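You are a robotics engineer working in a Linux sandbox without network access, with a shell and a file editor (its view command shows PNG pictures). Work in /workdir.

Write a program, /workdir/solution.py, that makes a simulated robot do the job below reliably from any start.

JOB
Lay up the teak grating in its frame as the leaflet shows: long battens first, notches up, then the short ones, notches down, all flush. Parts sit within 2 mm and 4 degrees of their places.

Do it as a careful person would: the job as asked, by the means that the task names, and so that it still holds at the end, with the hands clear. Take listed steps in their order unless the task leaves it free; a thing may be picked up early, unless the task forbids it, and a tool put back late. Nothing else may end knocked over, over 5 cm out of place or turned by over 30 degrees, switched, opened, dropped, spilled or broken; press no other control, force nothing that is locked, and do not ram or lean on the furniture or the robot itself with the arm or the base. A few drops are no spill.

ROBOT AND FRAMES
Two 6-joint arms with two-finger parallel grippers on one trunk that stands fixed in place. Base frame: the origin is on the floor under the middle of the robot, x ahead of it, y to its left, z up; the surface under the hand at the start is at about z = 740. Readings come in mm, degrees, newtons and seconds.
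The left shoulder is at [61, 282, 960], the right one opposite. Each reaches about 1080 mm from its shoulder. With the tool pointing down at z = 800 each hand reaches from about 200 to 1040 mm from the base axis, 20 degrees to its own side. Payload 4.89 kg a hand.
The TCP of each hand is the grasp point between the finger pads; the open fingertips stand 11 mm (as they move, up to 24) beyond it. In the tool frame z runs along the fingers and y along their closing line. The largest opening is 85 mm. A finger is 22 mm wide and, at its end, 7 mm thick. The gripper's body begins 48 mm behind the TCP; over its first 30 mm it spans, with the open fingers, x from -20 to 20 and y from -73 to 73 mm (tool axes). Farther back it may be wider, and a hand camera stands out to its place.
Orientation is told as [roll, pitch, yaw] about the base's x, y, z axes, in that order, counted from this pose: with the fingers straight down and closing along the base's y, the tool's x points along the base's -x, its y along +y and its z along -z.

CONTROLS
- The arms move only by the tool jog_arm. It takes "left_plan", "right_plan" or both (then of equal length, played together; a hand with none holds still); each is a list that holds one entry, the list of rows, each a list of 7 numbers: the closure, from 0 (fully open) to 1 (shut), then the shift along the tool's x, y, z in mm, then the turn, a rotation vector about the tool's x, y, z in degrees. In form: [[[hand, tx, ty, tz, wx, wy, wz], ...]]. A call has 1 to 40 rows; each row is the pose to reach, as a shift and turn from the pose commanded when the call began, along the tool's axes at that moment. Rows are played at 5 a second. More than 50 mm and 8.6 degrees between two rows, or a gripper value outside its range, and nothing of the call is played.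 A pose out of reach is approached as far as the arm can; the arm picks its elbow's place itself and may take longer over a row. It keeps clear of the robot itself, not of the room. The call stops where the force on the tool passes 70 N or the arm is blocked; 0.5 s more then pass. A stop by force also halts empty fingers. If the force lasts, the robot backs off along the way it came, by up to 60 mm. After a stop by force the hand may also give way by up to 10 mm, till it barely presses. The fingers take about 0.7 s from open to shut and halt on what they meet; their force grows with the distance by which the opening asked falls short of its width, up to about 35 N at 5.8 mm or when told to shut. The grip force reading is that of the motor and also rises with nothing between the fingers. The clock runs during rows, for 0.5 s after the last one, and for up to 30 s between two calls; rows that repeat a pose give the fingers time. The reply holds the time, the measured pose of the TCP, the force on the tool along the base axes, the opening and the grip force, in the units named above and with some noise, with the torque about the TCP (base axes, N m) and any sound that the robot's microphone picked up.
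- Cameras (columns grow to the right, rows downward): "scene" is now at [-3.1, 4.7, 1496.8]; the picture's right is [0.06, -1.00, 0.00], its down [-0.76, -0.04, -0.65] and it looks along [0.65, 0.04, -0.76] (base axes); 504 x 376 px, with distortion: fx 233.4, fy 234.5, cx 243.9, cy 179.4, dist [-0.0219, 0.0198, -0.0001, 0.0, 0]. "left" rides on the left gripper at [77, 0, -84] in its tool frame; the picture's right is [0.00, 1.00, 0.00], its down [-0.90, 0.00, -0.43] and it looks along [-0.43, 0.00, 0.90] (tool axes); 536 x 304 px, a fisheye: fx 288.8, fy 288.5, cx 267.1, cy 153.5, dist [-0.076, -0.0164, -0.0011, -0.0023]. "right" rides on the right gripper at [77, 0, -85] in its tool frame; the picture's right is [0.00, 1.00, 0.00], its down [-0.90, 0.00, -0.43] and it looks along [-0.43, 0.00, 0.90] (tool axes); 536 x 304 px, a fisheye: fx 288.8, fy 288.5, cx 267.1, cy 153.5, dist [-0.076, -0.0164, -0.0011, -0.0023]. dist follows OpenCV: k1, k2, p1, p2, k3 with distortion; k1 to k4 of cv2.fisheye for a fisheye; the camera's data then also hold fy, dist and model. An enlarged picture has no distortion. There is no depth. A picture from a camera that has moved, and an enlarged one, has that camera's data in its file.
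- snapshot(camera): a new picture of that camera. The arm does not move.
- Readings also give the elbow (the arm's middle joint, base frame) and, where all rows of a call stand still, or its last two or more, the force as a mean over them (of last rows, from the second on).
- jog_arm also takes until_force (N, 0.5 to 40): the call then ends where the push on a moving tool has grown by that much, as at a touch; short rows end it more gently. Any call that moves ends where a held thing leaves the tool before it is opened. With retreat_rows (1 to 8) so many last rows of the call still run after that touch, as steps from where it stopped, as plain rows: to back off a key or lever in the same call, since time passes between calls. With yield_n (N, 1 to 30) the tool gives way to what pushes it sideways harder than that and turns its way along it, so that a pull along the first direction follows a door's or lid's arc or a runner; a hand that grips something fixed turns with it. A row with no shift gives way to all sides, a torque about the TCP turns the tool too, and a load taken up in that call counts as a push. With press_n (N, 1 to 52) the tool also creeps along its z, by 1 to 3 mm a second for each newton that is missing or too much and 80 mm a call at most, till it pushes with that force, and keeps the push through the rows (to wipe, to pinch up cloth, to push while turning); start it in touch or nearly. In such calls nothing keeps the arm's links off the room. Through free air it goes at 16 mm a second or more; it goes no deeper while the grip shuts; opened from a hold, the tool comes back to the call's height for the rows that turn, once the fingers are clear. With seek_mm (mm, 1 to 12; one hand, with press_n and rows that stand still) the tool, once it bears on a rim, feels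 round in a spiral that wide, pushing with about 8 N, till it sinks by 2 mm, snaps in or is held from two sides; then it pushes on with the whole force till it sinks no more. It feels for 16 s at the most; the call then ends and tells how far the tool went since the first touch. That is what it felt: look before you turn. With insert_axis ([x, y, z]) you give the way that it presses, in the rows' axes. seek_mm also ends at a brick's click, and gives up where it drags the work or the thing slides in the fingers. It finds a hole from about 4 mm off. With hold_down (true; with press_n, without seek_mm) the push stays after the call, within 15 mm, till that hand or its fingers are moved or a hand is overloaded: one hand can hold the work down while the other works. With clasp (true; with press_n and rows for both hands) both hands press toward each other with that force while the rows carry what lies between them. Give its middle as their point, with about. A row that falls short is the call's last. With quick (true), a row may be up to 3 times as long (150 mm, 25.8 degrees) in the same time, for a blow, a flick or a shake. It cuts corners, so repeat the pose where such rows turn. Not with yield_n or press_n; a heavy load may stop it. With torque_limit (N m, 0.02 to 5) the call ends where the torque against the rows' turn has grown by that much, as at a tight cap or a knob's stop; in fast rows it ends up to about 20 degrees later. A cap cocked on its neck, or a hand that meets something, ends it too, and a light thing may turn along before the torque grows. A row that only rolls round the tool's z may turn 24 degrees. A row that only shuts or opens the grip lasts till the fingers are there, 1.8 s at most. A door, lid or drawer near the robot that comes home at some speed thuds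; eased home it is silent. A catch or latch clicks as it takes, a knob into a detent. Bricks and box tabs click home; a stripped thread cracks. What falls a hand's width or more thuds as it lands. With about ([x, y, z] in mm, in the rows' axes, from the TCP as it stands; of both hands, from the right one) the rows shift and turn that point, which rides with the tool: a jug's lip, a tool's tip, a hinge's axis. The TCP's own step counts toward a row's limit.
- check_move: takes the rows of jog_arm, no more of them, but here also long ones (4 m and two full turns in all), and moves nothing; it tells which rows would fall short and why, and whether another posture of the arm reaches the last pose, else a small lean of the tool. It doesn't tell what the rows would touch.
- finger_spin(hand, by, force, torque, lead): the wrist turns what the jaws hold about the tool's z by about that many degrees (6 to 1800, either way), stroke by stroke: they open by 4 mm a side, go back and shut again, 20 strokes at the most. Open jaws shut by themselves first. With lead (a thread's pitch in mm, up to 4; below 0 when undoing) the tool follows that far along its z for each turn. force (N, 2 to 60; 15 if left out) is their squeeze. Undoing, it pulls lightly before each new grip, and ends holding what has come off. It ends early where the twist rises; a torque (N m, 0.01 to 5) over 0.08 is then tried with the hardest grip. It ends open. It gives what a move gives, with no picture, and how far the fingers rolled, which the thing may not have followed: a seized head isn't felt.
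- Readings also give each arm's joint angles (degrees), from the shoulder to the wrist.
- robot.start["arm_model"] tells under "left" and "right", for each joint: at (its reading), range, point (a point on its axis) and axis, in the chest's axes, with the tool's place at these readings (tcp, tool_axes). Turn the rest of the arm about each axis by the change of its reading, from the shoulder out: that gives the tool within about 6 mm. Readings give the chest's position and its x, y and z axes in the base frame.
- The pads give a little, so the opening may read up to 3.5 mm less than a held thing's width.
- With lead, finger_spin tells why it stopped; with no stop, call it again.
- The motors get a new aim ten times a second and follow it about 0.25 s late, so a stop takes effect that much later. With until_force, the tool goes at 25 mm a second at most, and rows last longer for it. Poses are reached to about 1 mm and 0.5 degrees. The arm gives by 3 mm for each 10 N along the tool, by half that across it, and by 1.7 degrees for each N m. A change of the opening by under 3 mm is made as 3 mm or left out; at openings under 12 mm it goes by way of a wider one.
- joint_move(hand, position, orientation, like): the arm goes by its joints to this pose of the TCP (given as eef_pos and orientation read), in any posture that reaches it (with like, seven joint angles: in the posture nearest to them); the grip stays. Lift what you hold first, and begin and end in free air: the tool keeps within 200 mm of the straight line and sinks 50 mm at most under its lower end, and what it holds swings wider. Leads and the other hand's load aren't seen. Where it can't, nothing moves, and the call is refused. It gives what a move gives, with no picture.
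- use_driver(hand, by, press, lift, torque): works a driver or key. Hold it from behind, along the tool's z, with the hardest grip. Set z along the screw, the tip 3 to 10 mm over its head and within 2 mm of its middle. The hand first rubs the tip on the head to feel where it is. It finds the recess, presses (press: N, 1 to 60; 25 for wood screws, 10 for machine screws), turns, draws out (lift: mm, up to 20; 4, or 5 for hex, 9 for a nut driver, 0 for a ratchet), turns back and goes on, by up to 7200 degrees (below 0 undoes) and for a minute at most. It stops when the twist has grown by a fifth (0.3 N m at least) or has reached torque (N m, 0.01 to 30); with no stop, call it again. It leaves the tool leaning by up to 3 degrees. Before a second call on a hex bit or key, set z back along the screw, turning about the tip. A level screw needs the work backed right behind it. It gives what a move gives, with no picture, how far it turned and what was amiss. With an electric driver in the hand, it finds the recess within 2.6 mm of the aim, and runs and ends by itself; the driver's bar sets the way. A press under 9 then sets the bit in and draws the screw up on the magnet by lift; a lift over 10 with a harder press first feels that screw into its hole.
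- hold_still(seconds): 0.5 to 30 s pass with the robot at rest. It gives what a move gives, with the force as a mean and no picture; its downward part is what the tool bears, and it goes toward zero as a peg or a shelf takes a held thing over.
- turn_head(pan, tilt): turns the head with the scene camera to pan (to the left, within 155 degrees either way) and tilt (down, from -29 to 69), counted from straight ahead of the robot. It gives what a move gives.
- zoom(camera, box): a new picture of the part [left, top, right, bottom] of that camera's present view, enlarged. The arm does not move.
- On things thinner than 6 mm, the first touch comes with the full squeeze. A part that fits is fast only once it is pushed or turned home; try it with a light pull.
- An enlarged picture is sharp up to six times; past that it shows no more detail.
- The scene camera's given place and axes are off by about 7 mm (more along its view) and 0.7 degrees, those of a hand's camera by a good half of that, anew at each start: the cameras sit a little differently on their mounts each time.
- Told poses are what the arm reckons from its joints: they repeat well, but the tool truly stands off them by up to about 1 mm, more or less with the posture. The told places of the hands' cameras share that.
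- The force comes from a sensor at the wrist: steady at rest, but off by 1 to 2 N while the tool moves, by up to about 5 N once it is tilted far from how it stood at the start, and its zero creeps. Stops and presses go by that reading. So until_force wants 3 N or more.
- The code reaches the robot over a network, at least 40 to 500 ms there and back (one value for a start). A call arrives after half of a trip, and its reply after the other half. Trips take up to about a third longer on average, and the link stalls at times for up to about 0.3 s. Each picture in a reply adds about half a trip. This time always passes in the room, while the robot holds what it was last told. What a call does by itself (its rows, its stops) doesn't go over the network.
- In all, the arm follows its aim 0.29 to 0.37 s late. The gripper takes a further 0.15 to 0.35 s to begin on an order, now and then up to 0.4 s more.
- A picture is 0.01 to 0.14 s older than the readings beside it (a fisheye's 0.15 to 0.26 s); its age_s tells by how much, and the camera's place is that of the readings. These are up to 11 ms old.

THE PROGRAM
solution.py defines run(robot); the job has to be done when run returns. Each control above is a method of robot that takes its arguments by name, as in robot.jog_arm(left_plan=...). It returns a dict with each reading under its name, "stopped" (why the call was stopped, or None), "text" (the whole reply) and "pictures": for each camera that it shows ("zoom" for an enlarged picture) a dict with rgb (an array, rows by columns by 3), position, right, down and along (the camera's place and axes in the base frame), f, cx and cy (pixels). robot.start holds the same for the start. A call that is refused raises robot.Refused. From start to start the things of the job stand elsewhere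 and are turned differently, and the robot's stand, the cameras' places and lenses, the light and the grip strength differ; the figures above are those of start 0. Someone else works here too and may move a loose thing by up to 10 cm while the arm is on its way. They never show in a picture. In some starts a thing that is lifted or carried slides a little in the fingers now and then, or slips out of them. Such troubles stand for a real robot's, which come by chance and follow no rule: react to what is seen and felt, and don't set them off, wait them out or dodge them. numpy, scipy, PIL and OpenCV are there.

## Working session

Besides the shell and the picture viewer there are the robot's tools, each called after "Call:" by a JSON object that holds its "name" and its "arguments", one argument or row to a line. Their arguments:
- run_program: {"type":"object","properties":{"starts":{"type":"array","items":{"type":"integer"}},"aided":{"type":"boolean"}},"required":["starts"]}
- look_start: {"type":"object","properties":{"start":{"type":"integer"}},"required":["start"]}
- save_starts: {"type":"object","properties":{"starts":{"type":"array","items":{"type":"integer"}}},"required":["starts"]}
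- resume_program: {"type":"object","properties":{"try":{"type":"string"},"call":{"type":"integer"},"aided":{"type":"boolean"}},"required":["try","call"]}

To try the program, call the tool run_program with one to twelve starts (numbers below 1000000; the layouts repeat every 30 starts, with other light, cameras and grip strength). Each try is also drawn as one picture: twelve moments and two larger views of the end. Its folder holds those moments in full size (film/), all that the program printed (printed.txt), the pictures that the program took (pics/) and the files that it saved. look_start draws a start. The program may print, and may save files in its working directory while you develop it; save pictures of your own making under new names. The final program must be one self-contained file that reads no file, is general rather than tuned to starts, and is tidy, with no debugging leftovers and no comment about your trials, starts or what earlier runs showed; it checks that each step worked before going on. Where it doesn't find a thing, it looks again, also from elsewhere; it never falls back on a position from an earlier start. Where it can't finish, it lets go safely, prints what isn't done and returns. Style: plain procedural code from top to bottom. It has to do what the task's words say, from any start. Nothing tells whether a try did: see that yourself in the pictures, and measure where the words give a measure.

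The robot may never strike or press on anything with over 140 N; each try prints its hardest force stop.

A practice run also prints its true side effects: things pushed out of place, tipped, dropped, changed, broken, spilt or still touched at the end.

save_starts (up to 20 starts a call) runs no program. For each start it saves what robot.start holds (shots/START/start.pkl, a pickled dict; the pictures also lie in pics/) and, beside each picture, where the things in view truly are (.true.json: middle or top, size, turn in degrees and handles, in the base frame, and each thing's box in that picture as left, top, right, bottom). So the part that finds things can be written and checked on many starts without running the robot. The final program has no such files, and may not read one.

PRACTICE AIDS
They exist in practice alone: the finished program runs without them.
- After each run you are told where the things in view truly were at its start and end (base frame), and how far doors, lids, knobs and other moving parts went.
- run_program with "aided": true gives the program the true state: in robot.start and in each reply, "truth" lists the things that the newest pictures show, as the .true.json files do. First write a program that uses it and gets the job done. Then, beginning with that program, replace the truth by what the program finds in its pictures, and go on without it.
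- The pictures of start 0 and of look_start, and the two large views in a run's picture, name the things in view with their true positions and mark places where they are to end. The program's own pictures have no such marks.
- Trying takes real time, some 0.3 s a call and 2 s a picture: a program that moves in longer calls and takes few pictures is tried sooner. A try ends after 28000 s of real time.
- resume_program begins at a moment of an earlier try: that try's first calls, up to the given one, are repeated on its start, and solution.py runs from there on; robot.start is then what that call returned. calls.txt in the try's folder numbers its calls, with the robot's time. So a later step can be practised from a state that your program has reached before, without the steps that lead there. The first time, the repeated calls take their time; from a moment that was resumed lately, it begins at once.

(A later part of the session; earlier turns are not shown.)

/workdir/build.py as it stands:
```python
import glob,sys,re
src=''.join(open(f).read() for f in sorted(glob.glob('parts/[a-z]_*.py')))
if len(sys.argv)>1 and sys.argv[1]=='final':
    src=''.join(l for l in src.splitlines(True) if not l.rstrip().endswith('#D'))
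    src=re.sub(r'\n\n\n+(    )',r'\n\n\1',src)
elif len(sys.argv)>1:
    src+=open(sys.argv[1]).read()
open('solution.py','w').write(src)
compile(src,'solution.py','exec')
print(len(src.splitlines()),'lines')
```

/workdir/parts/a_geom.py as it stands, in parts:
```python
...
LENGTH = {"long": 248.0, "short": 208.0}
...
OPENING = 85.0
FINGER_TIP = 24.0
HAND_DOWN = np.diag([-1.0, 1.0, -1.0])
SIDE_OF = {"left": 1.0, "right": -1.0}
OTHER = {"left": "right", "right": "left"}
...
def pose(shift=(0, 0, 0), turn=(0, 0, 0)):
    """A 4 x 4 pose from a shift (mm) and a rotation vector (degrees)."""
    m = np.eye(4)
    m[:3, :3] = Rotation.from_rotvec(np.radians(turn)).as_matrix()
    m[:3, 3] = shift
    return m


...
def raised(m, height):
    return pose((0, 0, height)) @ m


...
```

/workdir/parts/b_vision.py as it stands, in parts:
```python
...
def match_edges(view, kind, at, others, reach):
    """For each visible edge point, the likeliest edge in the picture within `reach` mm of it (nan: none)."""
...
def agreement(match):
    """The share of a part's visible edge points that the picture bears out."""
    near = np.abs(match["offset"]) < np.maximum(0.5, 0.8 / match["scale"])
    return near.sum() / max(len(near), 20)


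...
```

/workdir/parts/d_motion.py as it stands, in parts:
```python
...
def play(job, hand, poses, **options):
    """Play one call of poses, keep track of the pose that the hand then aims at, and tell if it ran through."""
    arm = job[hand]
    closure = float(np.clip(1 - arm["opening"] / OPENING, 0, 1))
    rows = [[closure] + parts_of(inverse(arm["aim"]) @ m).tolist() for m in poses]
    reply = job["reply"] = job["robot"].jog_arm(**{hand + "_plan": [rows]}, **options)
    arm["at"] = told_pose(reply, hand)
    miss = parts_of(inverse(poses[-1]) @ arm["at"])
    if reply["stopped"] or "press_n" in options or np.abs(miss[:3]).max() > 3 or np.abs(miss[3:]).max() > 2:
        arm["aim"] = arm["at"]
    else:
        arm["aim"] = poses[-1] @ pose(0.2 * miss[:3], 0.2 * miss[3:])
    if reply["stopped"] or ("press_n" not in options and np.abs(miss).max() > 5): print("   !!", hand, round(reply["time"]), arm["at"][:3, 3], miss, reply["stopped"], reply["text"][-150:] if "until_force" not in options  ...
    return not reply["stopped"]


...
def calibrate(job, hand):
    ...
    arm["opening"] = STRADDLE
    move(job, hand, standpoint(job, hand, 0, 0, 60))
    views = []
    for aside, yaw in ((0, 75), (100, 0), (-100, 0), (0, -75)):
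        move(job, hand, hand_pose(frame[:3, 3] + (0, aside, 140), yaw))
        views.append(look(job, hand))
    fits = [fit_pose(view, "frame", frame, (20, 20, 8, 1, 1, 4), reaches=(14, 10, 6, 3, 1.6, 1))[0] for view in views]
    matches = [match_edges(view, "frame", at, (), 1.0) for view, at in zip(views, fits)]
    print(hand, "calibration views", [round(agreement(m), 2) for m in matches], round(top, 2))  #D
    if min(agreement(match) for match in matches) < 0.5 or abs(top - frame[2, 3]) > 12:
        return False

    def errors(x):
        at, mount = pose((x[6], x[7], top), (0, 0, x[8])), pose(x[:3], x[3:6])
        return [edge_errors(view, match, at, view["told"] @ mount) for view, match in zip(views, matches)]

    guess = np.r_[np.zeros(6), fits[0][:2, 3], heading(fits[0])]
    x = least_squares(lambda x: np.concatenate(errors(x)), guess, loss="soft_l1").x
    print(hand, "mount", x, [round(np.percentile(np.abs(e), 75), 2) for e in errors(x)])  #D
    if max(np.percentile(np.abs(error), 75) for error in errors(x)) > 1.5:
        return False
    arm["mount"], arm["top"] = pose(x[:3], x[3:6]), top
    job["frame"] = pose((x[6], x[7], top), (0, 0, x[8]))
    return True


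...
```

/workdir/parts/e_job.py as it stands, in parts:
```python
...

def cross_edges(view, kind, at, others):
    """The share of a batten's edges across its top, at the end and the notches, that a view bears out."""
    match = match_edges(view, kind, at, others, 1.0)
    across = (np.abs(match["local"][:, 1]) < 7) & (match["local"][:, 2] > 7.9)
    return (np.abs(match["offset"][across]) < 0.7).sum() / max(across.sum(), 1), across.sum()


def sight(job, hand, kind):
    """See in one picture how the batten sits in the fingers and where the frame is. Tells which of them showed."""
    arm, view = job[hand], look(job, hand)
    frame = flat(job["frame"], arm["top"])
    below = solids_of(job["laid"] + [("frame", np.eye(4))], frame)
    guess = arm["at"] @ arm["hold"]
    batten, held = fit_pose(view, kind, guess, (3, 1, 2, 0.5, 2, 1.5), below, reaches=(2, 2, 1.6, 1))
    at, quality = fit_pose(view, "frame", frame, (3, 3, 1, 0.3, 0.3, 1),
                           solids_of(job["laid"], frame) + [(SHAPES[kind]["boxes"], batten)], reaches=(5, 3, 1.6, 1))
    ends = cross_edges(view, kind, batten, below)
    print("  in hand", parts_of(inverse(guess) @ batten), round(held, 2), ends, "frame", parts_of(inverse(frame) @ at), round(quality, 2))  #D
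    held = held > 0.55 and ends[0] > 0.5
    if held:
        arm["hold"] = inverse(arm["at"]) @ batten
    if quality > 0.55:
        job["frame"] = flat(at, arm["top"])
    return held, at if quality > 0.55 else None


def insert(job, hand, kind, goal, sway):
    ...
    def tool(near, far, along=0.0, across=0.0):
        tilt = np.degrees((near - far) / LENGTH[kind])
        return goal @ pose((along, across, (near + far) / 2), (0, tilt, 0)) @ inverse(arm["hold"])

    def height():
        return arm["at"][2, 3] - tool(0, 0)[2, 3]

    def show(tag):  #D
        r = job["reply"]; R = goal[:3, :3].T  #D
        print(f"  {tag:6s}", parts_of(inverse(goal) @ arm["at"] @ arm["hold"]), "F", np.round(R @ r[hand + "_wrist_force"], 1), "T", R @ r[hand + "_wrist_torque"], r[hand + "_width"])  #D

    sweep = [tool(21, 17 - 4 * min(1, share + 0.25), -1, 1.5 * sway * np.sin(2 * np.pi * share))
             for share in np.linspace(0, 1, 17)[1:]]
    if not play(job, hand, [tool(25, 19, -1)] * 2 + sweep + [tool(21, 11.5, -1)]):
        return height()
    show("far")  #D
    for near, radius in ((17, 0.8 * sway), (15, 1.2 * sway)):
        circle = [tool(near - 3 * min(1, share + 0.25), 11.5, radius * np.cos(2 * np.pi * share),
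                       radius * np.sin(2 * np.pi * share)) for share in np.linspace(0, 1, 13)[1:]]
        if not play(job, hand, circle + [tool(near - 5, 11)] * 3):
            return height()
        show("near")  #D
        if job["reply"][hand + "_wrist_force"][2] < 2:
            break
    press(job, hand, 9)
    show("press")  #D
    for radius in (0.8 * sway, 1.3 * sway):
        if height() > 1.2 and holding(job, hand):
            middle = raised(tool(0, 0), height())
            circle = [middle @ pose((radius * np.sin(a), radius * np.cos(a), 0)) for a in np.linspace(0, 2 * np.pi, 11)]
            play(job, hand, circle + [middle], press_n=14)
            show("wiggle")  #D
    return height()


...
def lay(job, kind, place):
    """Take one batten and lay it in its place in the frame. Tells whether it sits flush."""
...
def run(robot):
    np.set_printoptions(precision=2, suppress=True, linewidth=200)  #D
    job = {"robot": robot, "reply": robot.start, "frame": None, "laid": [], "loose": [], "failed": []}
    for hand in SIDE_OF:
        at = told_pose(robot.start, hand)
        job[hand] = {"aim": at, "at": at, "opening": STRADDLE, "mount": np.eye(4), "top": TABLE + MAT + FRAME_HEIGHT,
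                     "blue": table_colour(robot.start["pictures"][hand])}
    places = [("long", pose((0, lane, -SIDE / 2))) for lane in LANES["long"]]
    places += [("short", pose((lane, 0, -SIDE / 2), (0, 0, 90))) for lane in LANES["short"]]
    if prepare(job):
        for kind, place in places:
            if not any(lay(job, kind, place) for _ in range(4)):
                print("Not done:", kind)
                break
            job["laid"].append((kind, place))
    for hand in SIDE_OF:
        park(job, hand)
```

```bash
cd /workdir && for s in 12 35; do echo == $s; grep -v "^chest\|^head\|^stopped\|frame_in\|^  far\|^  near" runs/008_start$s/printed.txt | cut -c1-190 | head -75; done
```

```text
== 12
   !! right 12 [656.3  -2.2 766.8] [  0.1    0.25 -13.8    0.1    0.     0.1 ] stopped in row 13 (right hand): the force on the tool changed by as much as was asked; the commanded pose now l
right calibration views [np.float64(0.89), np.float64(0.86), np.float64(0.88), np.float64(0.88)] 764.8
right mount [  1.5   -0.94   4.93   0.25  -0.07   0.38 654.92  -0.96 -90.2 ] [np.float64(0.42), np.float64(0.43), np.float64(0.43), np.float64(0.36)]
   !! left 40 [655.4   3.1 766.8] [ -0.15  -0.01 -13.8    0.     0.     0.  ] stopped in row 13 (left hand): the force on the tool changed by as much as was asked; the commanded pose now lie
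left calibration views [np.float64(0.85), np.float64(0.87), np.float64(0.9), np.float64(0.87)] 764.8
left mount [ -1.18   1.21  -1.16   0.16  -0.32  -0.46 654.83  -0.22 -90.01] [np.float64(0.4), np.float64(0.47), np.float64(0.39), np.float64(0.36)]
 survey left 0 [('long', 746, 366, 91), ('long', 794, 337, 93), ('long', 633, 342, 99)]
 survey left 1 [('long', 794, 337, 93), ('long', 633, 342, 99), ('long', 534, 417, 68), ('long', 746, 366, 91)]
long left 67 seen [634.52 342.72] -81.2 from guess [-0.74  1.34  0.01] q 0.91 end 0.32 0.04 True offset 60
  in hand [-0.31 -0.26  0.33  0.07  0.11 -0.43] 0.73 (np.float64(0.5652173913043478), np.int64(23)) frame [ 0.06  0.68  0.04 -0.02 -0.03  0.03] 0.9
  press  [-0.07 -0.52  1.49 -0.11 -0.36 -0.15] F [-1.6 -1.   8.6] T [-0.14 -0.29 -0.03] 16.0
   !! left 102 [ 595.6 -100.   802.6] [ 0.  -0.2  8.2  0.1  0.1 -0. ] None s z of: [120.0, -230.0]
   !! left 108 [596.5  99.3 820.7] [ 0.3  -0.13  7.9   0.1   0.   -0.  ] None  [100.0, -240.0]
  pressed [-0.2 -0.2] 0.0
long left 112 seen [794.88 337.48] -87.7 from guess [-0.76  1.06 -0.57] q 0.92 end 0.29 0.02 True offset 60
  in hand [ 0.34 -0.05 -0.09 -0.   -0.45 -0.31] 0.87 (np.float64(1.0), np.int64(25)) frame [-0.16  0.42  0.49  0.07 -0.11  0.16] 0.89
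  press  [ 0.43  0.35 -0.67  0.03 -0.03 -0.1 ] F [ 0.8 -3.   9. ] T [-0.2  -0.23 -0.14] 16.0
   !! left 147 [ 636.1 -100.4  802.2] [ 0.07 -0.11  8.6   0.    0.1   0.  ] None s z of: [110.0, -230.0]
   !! left 153 [636.4  99.9 820.3] [ 0.31 -0.39  8.1   0.1  -0.   -0.  ] None  [100.0, -240.0]
  pressed [-0.4 -0.4] 0.0
long left 156 seen [747.56 366.08] -89.2 from guess [-0.33  1.41 -0.14] q 0.94 end 0.31 0.04 True offset 60
  in hand [-0.26  0.05 -0.12  0.03 -0.36 -0.33] 0.88 (np.float64(0.96), np.int64(25)) frame [ 0.25  0.67  0.32 -0.28 -0.06  0.14] 0.88
  press  [ 0.07  0.75  4.77  0.22 -0.6   0.05] F [-1.6 -2.3  9.4] T [-0.06 -0.3  -0.03] 16.0
  wiggle [ 0.17  0.75  4.05 -0.09 -0.    0.05] F [-1.5 -0.4 12.9] T [-0.   -0.21 -0.03] 16.0
  wiggle [ 0.14  0.55  3.94 -0.09  0.1   0.05] F [-1.2  0.  13.4] T [-0.04 -0.08  0.01] 16.0
   !! left 193 [674.5  59.5 805.6] [ 0.27 -1.87  6.7   0.27  0.54  0.  ] None s z of: [100.0, -240.0]
  in hand [-0.12  0.18 -0.46 -0.   -0.82  0.23] 0.71 (np.float64(0.44), np.int64(25)) frame [-0.53 -0.53  0.28 -0.38 -0.17  0.24] 0.89
   !! left 205 [747.7 425.9 771. ] [ 0.21  1.35 -4.7  -0.13  0.04  0.03] stopped in row 13 (left hand): the force on the tool changed by as much as was asked; the commanded pose now lies on 
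 survey left 0 [('long', 748, 366, 91)]
 survey left 1 [('long', 534, 417, 68), ('long', 749, 365, 91)]
long left 221 seen [749.38 365.95] -88.9 from guess [-0.49 -0.09 -0.42] q 0.98 end 0.31 0.04 True offset 60
  in hand [-0.39  0.21 -0.53 -0.03  0.27 -0.32] 0.86 (np.float64(0.96), np.int64(25)) frame [ 0.11 -0.15  0.2  -0.18 -0.16  0.02] 0.89
  press  [ 0.69  0.09 -0.96  0.25  0.23  0.09] F [-2.1 -4.  10. ] T [ 0.03 -0.02 -0.18] 16.0
   !! left 257 [677.4 -99.1 802.2] [-0.28 -0.02  8.6   0.2  -0.1   0.  ] None s z of: [110.0, -230.0]
   !! left 263 [674.9  99.9 820.5] [ 0.49 -0.32  8.    0.1   0.    0.  ] None  [100.0, -240.0]
  pressed [-0.3 -0.3] 0.0
long left 266 seen [534.18 417.23] -111.6 from guess [-0.  0.  0.] q 0.0 end 0.0 0.01 False offset 60
 survey left 0 []
 survey left 1 [('long', 518, 348, 68)]
long left 280 seen [518.93 348.97] -111.7 from guess [-0.92  0.78 -0.01] q 0.94 end 0.33 0.04 True offset 60
  in hand [ 0.04 -0.05 -0.78 -0.01 -0.13 -0.2 ] 0.86 (np.float64(0.96), np.int64(25)) frame [ 0.23  0.37 -0.   -0.21 -0.11  0.17] 0.86
  press  [ 0.    0.3  -0.16  0.1   0.08  0.04] F [-1.7 -3.8  8.7] T [-0.03 -0.06 -0.29] 16.0
   !! left 316 [717.3 -99.  801.2] [-0.02  0.03  9.6   0.1   0.2  -0.  ] None s z of: [110.0, -230.0]
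   !! left 322 [715.4 100.8 819.8] [ 0.3  -0.08  8.6   0.   -0.   -0.  ] None  [100.0, -240.0]
  pressed [-0.3 -0.4] 0.0
 survey right 0 [('short', 716, -314, 174), ('short', 706, -386, 168)]
 survey right 1 [('short', 706, -386, 168), ('short', 599, -197, 176), ('short', 625, -511, 136), ('short', 716, -315, 174)]
short right 337 seen [ 600.49 -196.79] -4.3 from guess [ 1.51  0.54 -0.01] q 0.97 end 0.29 0.14 True offset 40
  in hand [-0.09 -0.45  0.21 -0.02  0.19 -0.17] 0.87 (np.float64(0.0), np.int64(0)) frame [ 0.37  0.07  0.1  -0.02  0.07 -0.2 ] 0.82
   !! right 357 [ 560.4 -193.5  773.5] [ 0.23  0.29 -2.2   0.1  -0.7   0.02] stopped in row 13 (right hand): the force on the tool changed by as much as was asked; the commanded pose now lie
 survey right 0 [('short', 715, -314, 174)]
 survey right 1 [('short', 599, -197, 175), ('short', 626, -511, 136), ('short', 716, -315, 174)]
short right 373 seen [ 600.12 -197.01] -4.5 from guess [1.21 0.48 0.05] q 1.0 end 0.29 0.1 True offset 40
  in hand [ 0.42 -0.39  0.11 -0.    0.25 -0.02] 0.94 (np.float64(0.0), np.int64(0)) frame [ 0.07 -0.37 -0.17 -0.06  0.04  0.05] 0.76
   !! right 393 [ 559.6 -193.8  772.7] [ 0.65 -0.01 -1.4   0.   -0.6   0.17] stopped in row 13 (right hand): the force on the tool changed by as much as was asked; the commanded pose now lie
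 survey right 0 [('short', 715, -314, 174), ('short', 706, -387, 168)]
 survey right 1 [('short', 706, -387, 168), ('short', 599, -198, 175), ('short', 626, -511, 136), ('short', 717, -315, 174)]
short right 409 seen [ 600.58 -197.65] -4.9 from guess [1.81 0.27 0.06] q 0.97 end 0.29 0.15 True offset 40
   !! right 416 [ 560.7 -194.5  817.2] [ 0.1  -0.23  0.1   0.1  -0.   -0.06] stopped in row 4 (right hand): the held thing left the tool; the commanded pose is now the measured one .0001, 0.
 survey right 0 [('short', 716, -314, 174), ('short', 706, -387, 168)]
 survey right 1 [('short', 706, -387, 168), ('short', 600, -193, -1), ('short', 625, -511, 136), ('short', 716, -315, 174)]
short right 432 seen [ 601.67 -192.91] -1.2 from guess [1.72 0.24 0.03] q 0.97 end 0.3 0.13 True offset 40
  in hand [ 0.06 -0.3  -0.12 -0.02  0.32 -0.12] 0.91 (np.float64(0.0), np.int64(0)) frame [-0.23  0.38 -0.07 -0.07  0.06 -0.02] 0.82
Not done: short
== 35
   !! right 12 [643.7 156.3 766.7] [  0.03  -0.08 -13.7    0.1    0.     0.1 ] stopped in row 13 (right hand): the force on the tool changed by as much as was asked; the commanded pose now l
right calibration views [np.float64(0.19), np.float64(0.1), np.float64(0.2), np.float64(0.3)] 764.7
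   !! right 39 [657.9 112.7 766.7] [ -0.48   0.19 -13.7   -0.1   -0.     0.2 ] stopped in row 13 (right hand): the force on the tool changed by as much as was asked; the commanded pose now l
right calibration views [np.float64(0.87), np.float64(0.92), np.float64(0.88), np.float64(0.87)] 764.7
right mount [  1.62  -0.87 -13.13  -0.02   0.18   0.04 651.44 115.58  -3.47] [np.float64(0.41), np.float64(0.44), np.float64(0.42), np.float64(0.41)]
   !! left 69 [649.2 116.5 766.4] [  0.18   0.46 -13.4    0.     0.1    0.  ] stopped in row 12 (left hand): the force on the tool changed by as much as was asked; the commanded pose now lie
left calibration views [np.float64(0.89), np.float64(0.93), np.float64(0.95), np.float64(0.92)] 764.4
left mount [ -1.23   1.33   4.41   0.11   0.13  -0.25 651.82 116.22  -3.41] [np.float64(0.41), np.float64(0.39), np.float64(0.36), np.float64(0.37)]
 survey left 0 [('long', 630, 494, 86), ('long', 777, 558, 82), ('long', 683, 457, 91)]
 survey left 1 [('long', 777, 558, 82), ('long', 583, 522, 87), ('long', 629, 495, 86), ('long', 683, 457, 91)]
long left 100 seen [683.03 456.48] -88.8 from guess [0.09 0.52 0.07] q 0.92 end 0.3 0.02 True offset 60
  in hand [-0.34  0.32 -0.53 -0.02  0.06 -0.08] 0.91 (np.float64(1.0), np.int64(25)) frame [-0.06  0.46 -0.01  0.1  -0.03  0.07] 0.88
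  press  [ 0.55  0.13 -0.92  0.18  0.19  0.06] F [-2.1  0.9  7. ] T [ 0.12  0.09 -0.  ] 16.1
   !! left 138 [748.2  50.9 802. ] [ 0.02  0.1   8.4   0.   -0.1   0.  ] None  z of: [190.0, -160.0]
   !! left 145 [548.7  63.5 821.1] [-0.49  0.35  7.1  -0.    0.1  -0.  ] None  [190.0, -150.0]
  pressed [-0.6 -0.2] 0.0
long left 149 seen [629.46 494.33] -94.5 from guess [ 0.21  0.25 -0.06] q 0.87 end 0.3 0.04 True offset 60
  in hand [-0.86 -0.14 -0.4  -0.09 -0.19 -0.19] 0.9 (np.float64(0.84), np.int64(25)) frame [ 0.21  0.07  0.09 -0.05 -0.13 -0.04] 0.87
  press  [ 0.61 -0.2  -0.21  0.16  0.24 -0.11] F [-2.   0.8  7.9] T [ 0.05  0.21 -0.02] 16.1
   !! left 187 [750.5  91.7 801.8] [-0.18  0.03  8.6  -0.   -0.    0.  ] None  z of: [180.0, -160.0]
   !! left 194 [550.8 102.9 821.4] [ 0.43  0.29  6.6  -0.   -0.    0.  ] None  [190.0, -150.0]
  pressed [-0.5 -0.4] 0.0
long left 198 seen [582.82 521.46] -92.6 from guess [ 0.54 -0.16  0.  ] q 0.92 end 0.29 0.04 True offset 60
  in hand [-0.07  0.25 -1.17 -0.05 -0.3  -0.14] 0.91 (np.float64(0.92), np.int64(25)) frame [ 0.06  0.39  0.07 -0.11 -0.24  0.08] 0.89
  press  [ 0.49 -0.24 -1.02  0.06  0.23  0.07] F [-1.9  0.5  8.1] T [ 0.04 -0.06 -0.01] 16.1
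   !! left 236 [753.  131.8 802.4] [ 0.3   0.07  8.   -0.    0.1   0.  ] None  z of: [180.0, -160.0]
   !! left 243 [553.5 143.4 822. ] [ 0.29 -0.21  6.1  -0.   -0.1   0.  ] None  [180.0, -160.0]
  pressed [-0.6 -0.3] 0.0
long left 247 seen [776.73 558.02] -97.8 from guess [-0.35  0.08  0.07] q 0.89 end 0.32 0.03 True offset 60
  in hand [-0.04  0.11  0.07  0.02 -0.44 -0.2 ] 0.88 (np.float64(0.88), np.int64(25)) frame [ 0.11 -0.11 -0.32 -0.18 -0.12 -0.01] 0.9
  press  [ 0.47 -0.02 -0.66  0.09  0.38 -0.08] F [-1.4 -0.3  8.2] T [ 0.07  0.26 -0.05] 16.1
   !! left 286 [755.6 170.9 801.5] [ 0.2 -0.2  8.9  0.  -0.   0. ] None  z of: [180.0, -170.0]
   !! left 293 [555.6 183.4 820.9] [-0.08  0.22  7.2  -0.   -0.1   0.  ] None  [180.0, -160.0]
  pressed [-0.5 -0.3] 0.0
 survey right 0 []
 survey right 1 [('short', 597, -113, 4), ('short', 646, -343, 127), ('short', 672, -210, 4), ('short', 585, -55, 171), ('short', 626, -164, -1)]
short right 308 seen [586.09 -53.95] -8.8 from guess [0.9  0.79 0.1 ] q 0.98 end 0.28 0.13 True offset 40
  in hand [-0.15 -0.04  0.16 -0.01  0.53 -0.28] 0.93 (np.float64(1.0), np.int64(5)) frame [-0.8  -1.01  0.06  0.07  0.01 -0.  ] 0.78
  press  [ 0.41 -0.41 -0.16 -0.01  0.4  -0.06] F [-1.9  2.5  9.6] T [ 0.05  0.12 -0.08] 16.1
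   !! right 345 [575.8 200.2 802. ] [ 0.22  0.1   8.7  -0.1  -0.1  -0.1 ] None  z of: [220.0, -130.0]
   !! right 351 [565.7  40.8 820.7] [ 0.33  0.28  7.6  -0.   -0.1  -0.1 ] None  [230.0, -120.0]
  pressed [-0.1 -0.4] 0.0
short right 355 seen [ 598.02 -112.12] 3.9 from guess [ 1.01  0.56 -0.06] q 0.96 end 0.28 0.11 True offset 40
  in hand [ 0.11  0.1  -0.05 -0.03 -0.08 -0.23] 0.87 (np.float64(1.0), np.int64(5)) frame [-0.03  0.05 -0.03  0.22  0.02 -0.  ] 0.8
  press  [ 0.4  -0.57  0.    0.06  0.24 -0.21] F [-1.3  2.2  9.4] T [-0.02  0.19 -0.01] 16.1
   !! right 393 [615.5 198.  801.4] [ 0.01  0.1   9.3  -0.1   0.1   0.  ] None  z of: [220.0, -120.0]
   !! right 399 [607.1  38.5 820.4] [ 0.19 -0.11  8.1  -0.1   0.   -0.  ] None  [230.0, -110.0]
  pressed [-0.3 -0.2] 0.0
short right 403 seen [ 625.96 -162.99] -1.1 from guess [0.29 0.66 0.06] q 1.0 end 0.28 0.13 True offset 40
  in hand [-0.94  0.08  0.14 -0.05  0.46 -0.25] 0.89 (np.float64(1.0), np.int64(5)) frame [ 0.41 -0.49 -0.25  0.06  0.13  0.06] 0.82
  press  [ 0.4  -0.17  7.66 -0.18  0.13  0.  ] F [-2.1  2.7  8.9] T [ 0.01  0.   -0.05] 16.1
  wiggle [-0.16  0.05  0.49  0.12  0.23 -0.1 ] F [-1.8  2.5 12.1] T [ 0.01  0.03 -0.04] 16.1
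   !! right 437 [649.6  76.  805.2] [ 0.31  0.05  5.5  -0.08  0.   -0.08] None  z of: [230.0, -110.0]
   !! right 444 [655.7 196.2 800.9] [-0.19 -0.07  9.8  -0.2  -0.1  -0.  ] None  z of: [220.0, -120.0]
   !! right 451 [647.6  35.1 820.8] [ 0.14 -0.78  7.6  -0.1   0.1  -0.  ] None  [230.0, -110.0]
  pressed [-0.2 -0.3] 0.0
short right 454 seen [ 671.05 -209.61] 4.4 from guess [-0.45  0.7  -0.07] q 1.0 end 0.28 0.12 True offset 40
  in hand [ 0.81  0.18  0.01 -0.05  1.14 -0.21] 0.92 (np.float64(1.0), np.int64(5)) frame [ 0.72  0.3  -0.12  0.13  0.33 -0.07] 0.82
  press  [ 0.08  0.29  0.1   0.02  0.38 -0.18] F [-0.7  1.6  8.3] T [0.04 0.1  0.02] 16.1
   !! right 493 [697.2 193.6 800.1] [ 0.46  0.39 10.6  -0.1  -0.   -0.  ] None  z of: [220.0, -120.0]
   !! right 499 [687.6  33.2 819.7] [ 0.43  0.52  8.9  -0.3   0.1  -0.  ] None  [230.0, -110.0]
  pressed [-0.1 -0.1] 0.0
short right 504 seen [ 646.06 -341.72] -53.1 from guess [-1.08  0.28  0.03] q 0.99 end 0.28 0.11 True offset 40
  in hand [-0.16 -0.   -0.13 -0.02  0.62 -0.32] 0.88 (np.float64(1.0), np.int64(5)) frame [-0.54 -0.2  -0.46  0.38 -0.    0.11] 0.79
  press  [ 0.35 -0.1   0.81 -0.01  0.29  0.09] F [-0.8  2.1  7.8] T [ 0.07  0.18 -0.12] 16.1
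   !! right 545 [736.  190.8 800.1] [ 0.01  0.22 10.6  -0.2   0.   -0.  ] None  z of: [220.0, -120.0]
   !! right 552 [727.9  31.4 819.8] [ 0.29 -0.22  8.7  -0.1   0.   -0.  ] None  [230.0, -110.0]
  pressed [-0.2 -0.2] 0.0
```

```bash
cd /workdir && python - <<'E'
s=open('parts/d_motion.py').read()
old=s[s.index('    if reply["stopped"] or "press_n" in options'):s.index('    return not reply["stopped"]')]
new='''    if "press_n" in options and not reply["stopped"]:
        arm["aim"] = arm["at"] @ pose((0, 0, GIVE * options["press_n"]))
    elif reply["stopped"] or np.abs(miss[:3]).max() > 3 or np.abs(miss[3:]).max() > 2:
        arm["aim"] = arm["at"]
    else:
        arm["aim"] = poses[-1] @ pose(0.2 * miss[:3], 0.2 * miss[3:])
    if reply["stopped"] or ("press_n" not in options and np.abs(miss).max() > 5): print("   !!", hand, round(reply["time"]), arm["at"][:3, 3], miss, reply[hand + "_width"], (reply["stopped"] or "")[:90])  #D
    if "sound" in reply["text"] or "heard" in reply["text"]: print("   ~~", [l for l in reply["text"].splitlines() if "sound" in l or "heard" in l])  #D
'''
s=s.replace(old,new)
s=s.replace("[round(agreement(m), 2) for m in matches]","np.array([agreement(m) for m in matches])").replace("[round(np.percentile(np.abs(e), 75), 2) for e in errors(x)]","np.array([np.percentile(np.abs(e), 75) for e in errors(x)])")
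open('parts/d_motion.py','w').write(s)
s=open('parts/a_geom.py').read()
s=s.replace("FINGER_TIP = 24.0\n","FINGER_TIP = 24.0\nGIVE = 0.45\n")
open('parts/a_geom.py','w').write(s)
s=open('parts/e_job.py').read()
old=s[s.index('def cross_edges'):s.index('def sight')]
new='''def cross_edges(view, kind, at, others):
    """The share of a batten's cross edges, at its end and the notches on top, that a view bears out."""
    match = match_edges(view, kind, at, others, 1.0)
    x, y, z = match["local"].T
    across = (np.abs(y) < 7) & ((z > 7.9) | (np.abs(x) > LENGTH[kind] / 2 - 0.1))
    return (np.abs(match["offset"][across]) < 0.7).sum() / max(across.sum(), 1), across.sum()


'''
s=s.replace(old,new)
s=s.replace("round(held, 2), ends,","round(held, 2), np.array(ends),").replace("ends[0] > 0.5","ends[0] > 0.3")
old=s[s.index('    sweep = [tool(21'):s.index('    show("far")')]
new='''    sweep = [tool(21, 13 - 2 * share, -1, 2 * sway * np.sin(2 * np.pi * share)) for share in np.linspace(0, 1, 19)]
    if not play(job, hand, [tool(25, 19, -1)] * 3 + [tool(22, 16, -1)] + sweep + [tool(21, 11, -1)]):
        return height()
'''
s=s.replace(old,new)
s=s.replace("near - 3 * min(1, share + 0.25), 11.5,","near - 3 * min(1, share + 0.5), 11,")
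s=s.replace("middle = raised(tool(0, 0), height())","middle = raised(tool(0, 0), arm[\"aim\"][2, 3] - tool(0, 0)[2, 3])")
s=s.replace("if not any(lay(job, kind, place) for _ in range(4))","if not any(lay(job, kind, place) for _ in range(5))")
open('parts/e_job.py','w').write(s)
E
python build.py
```

```text
828 lines
```

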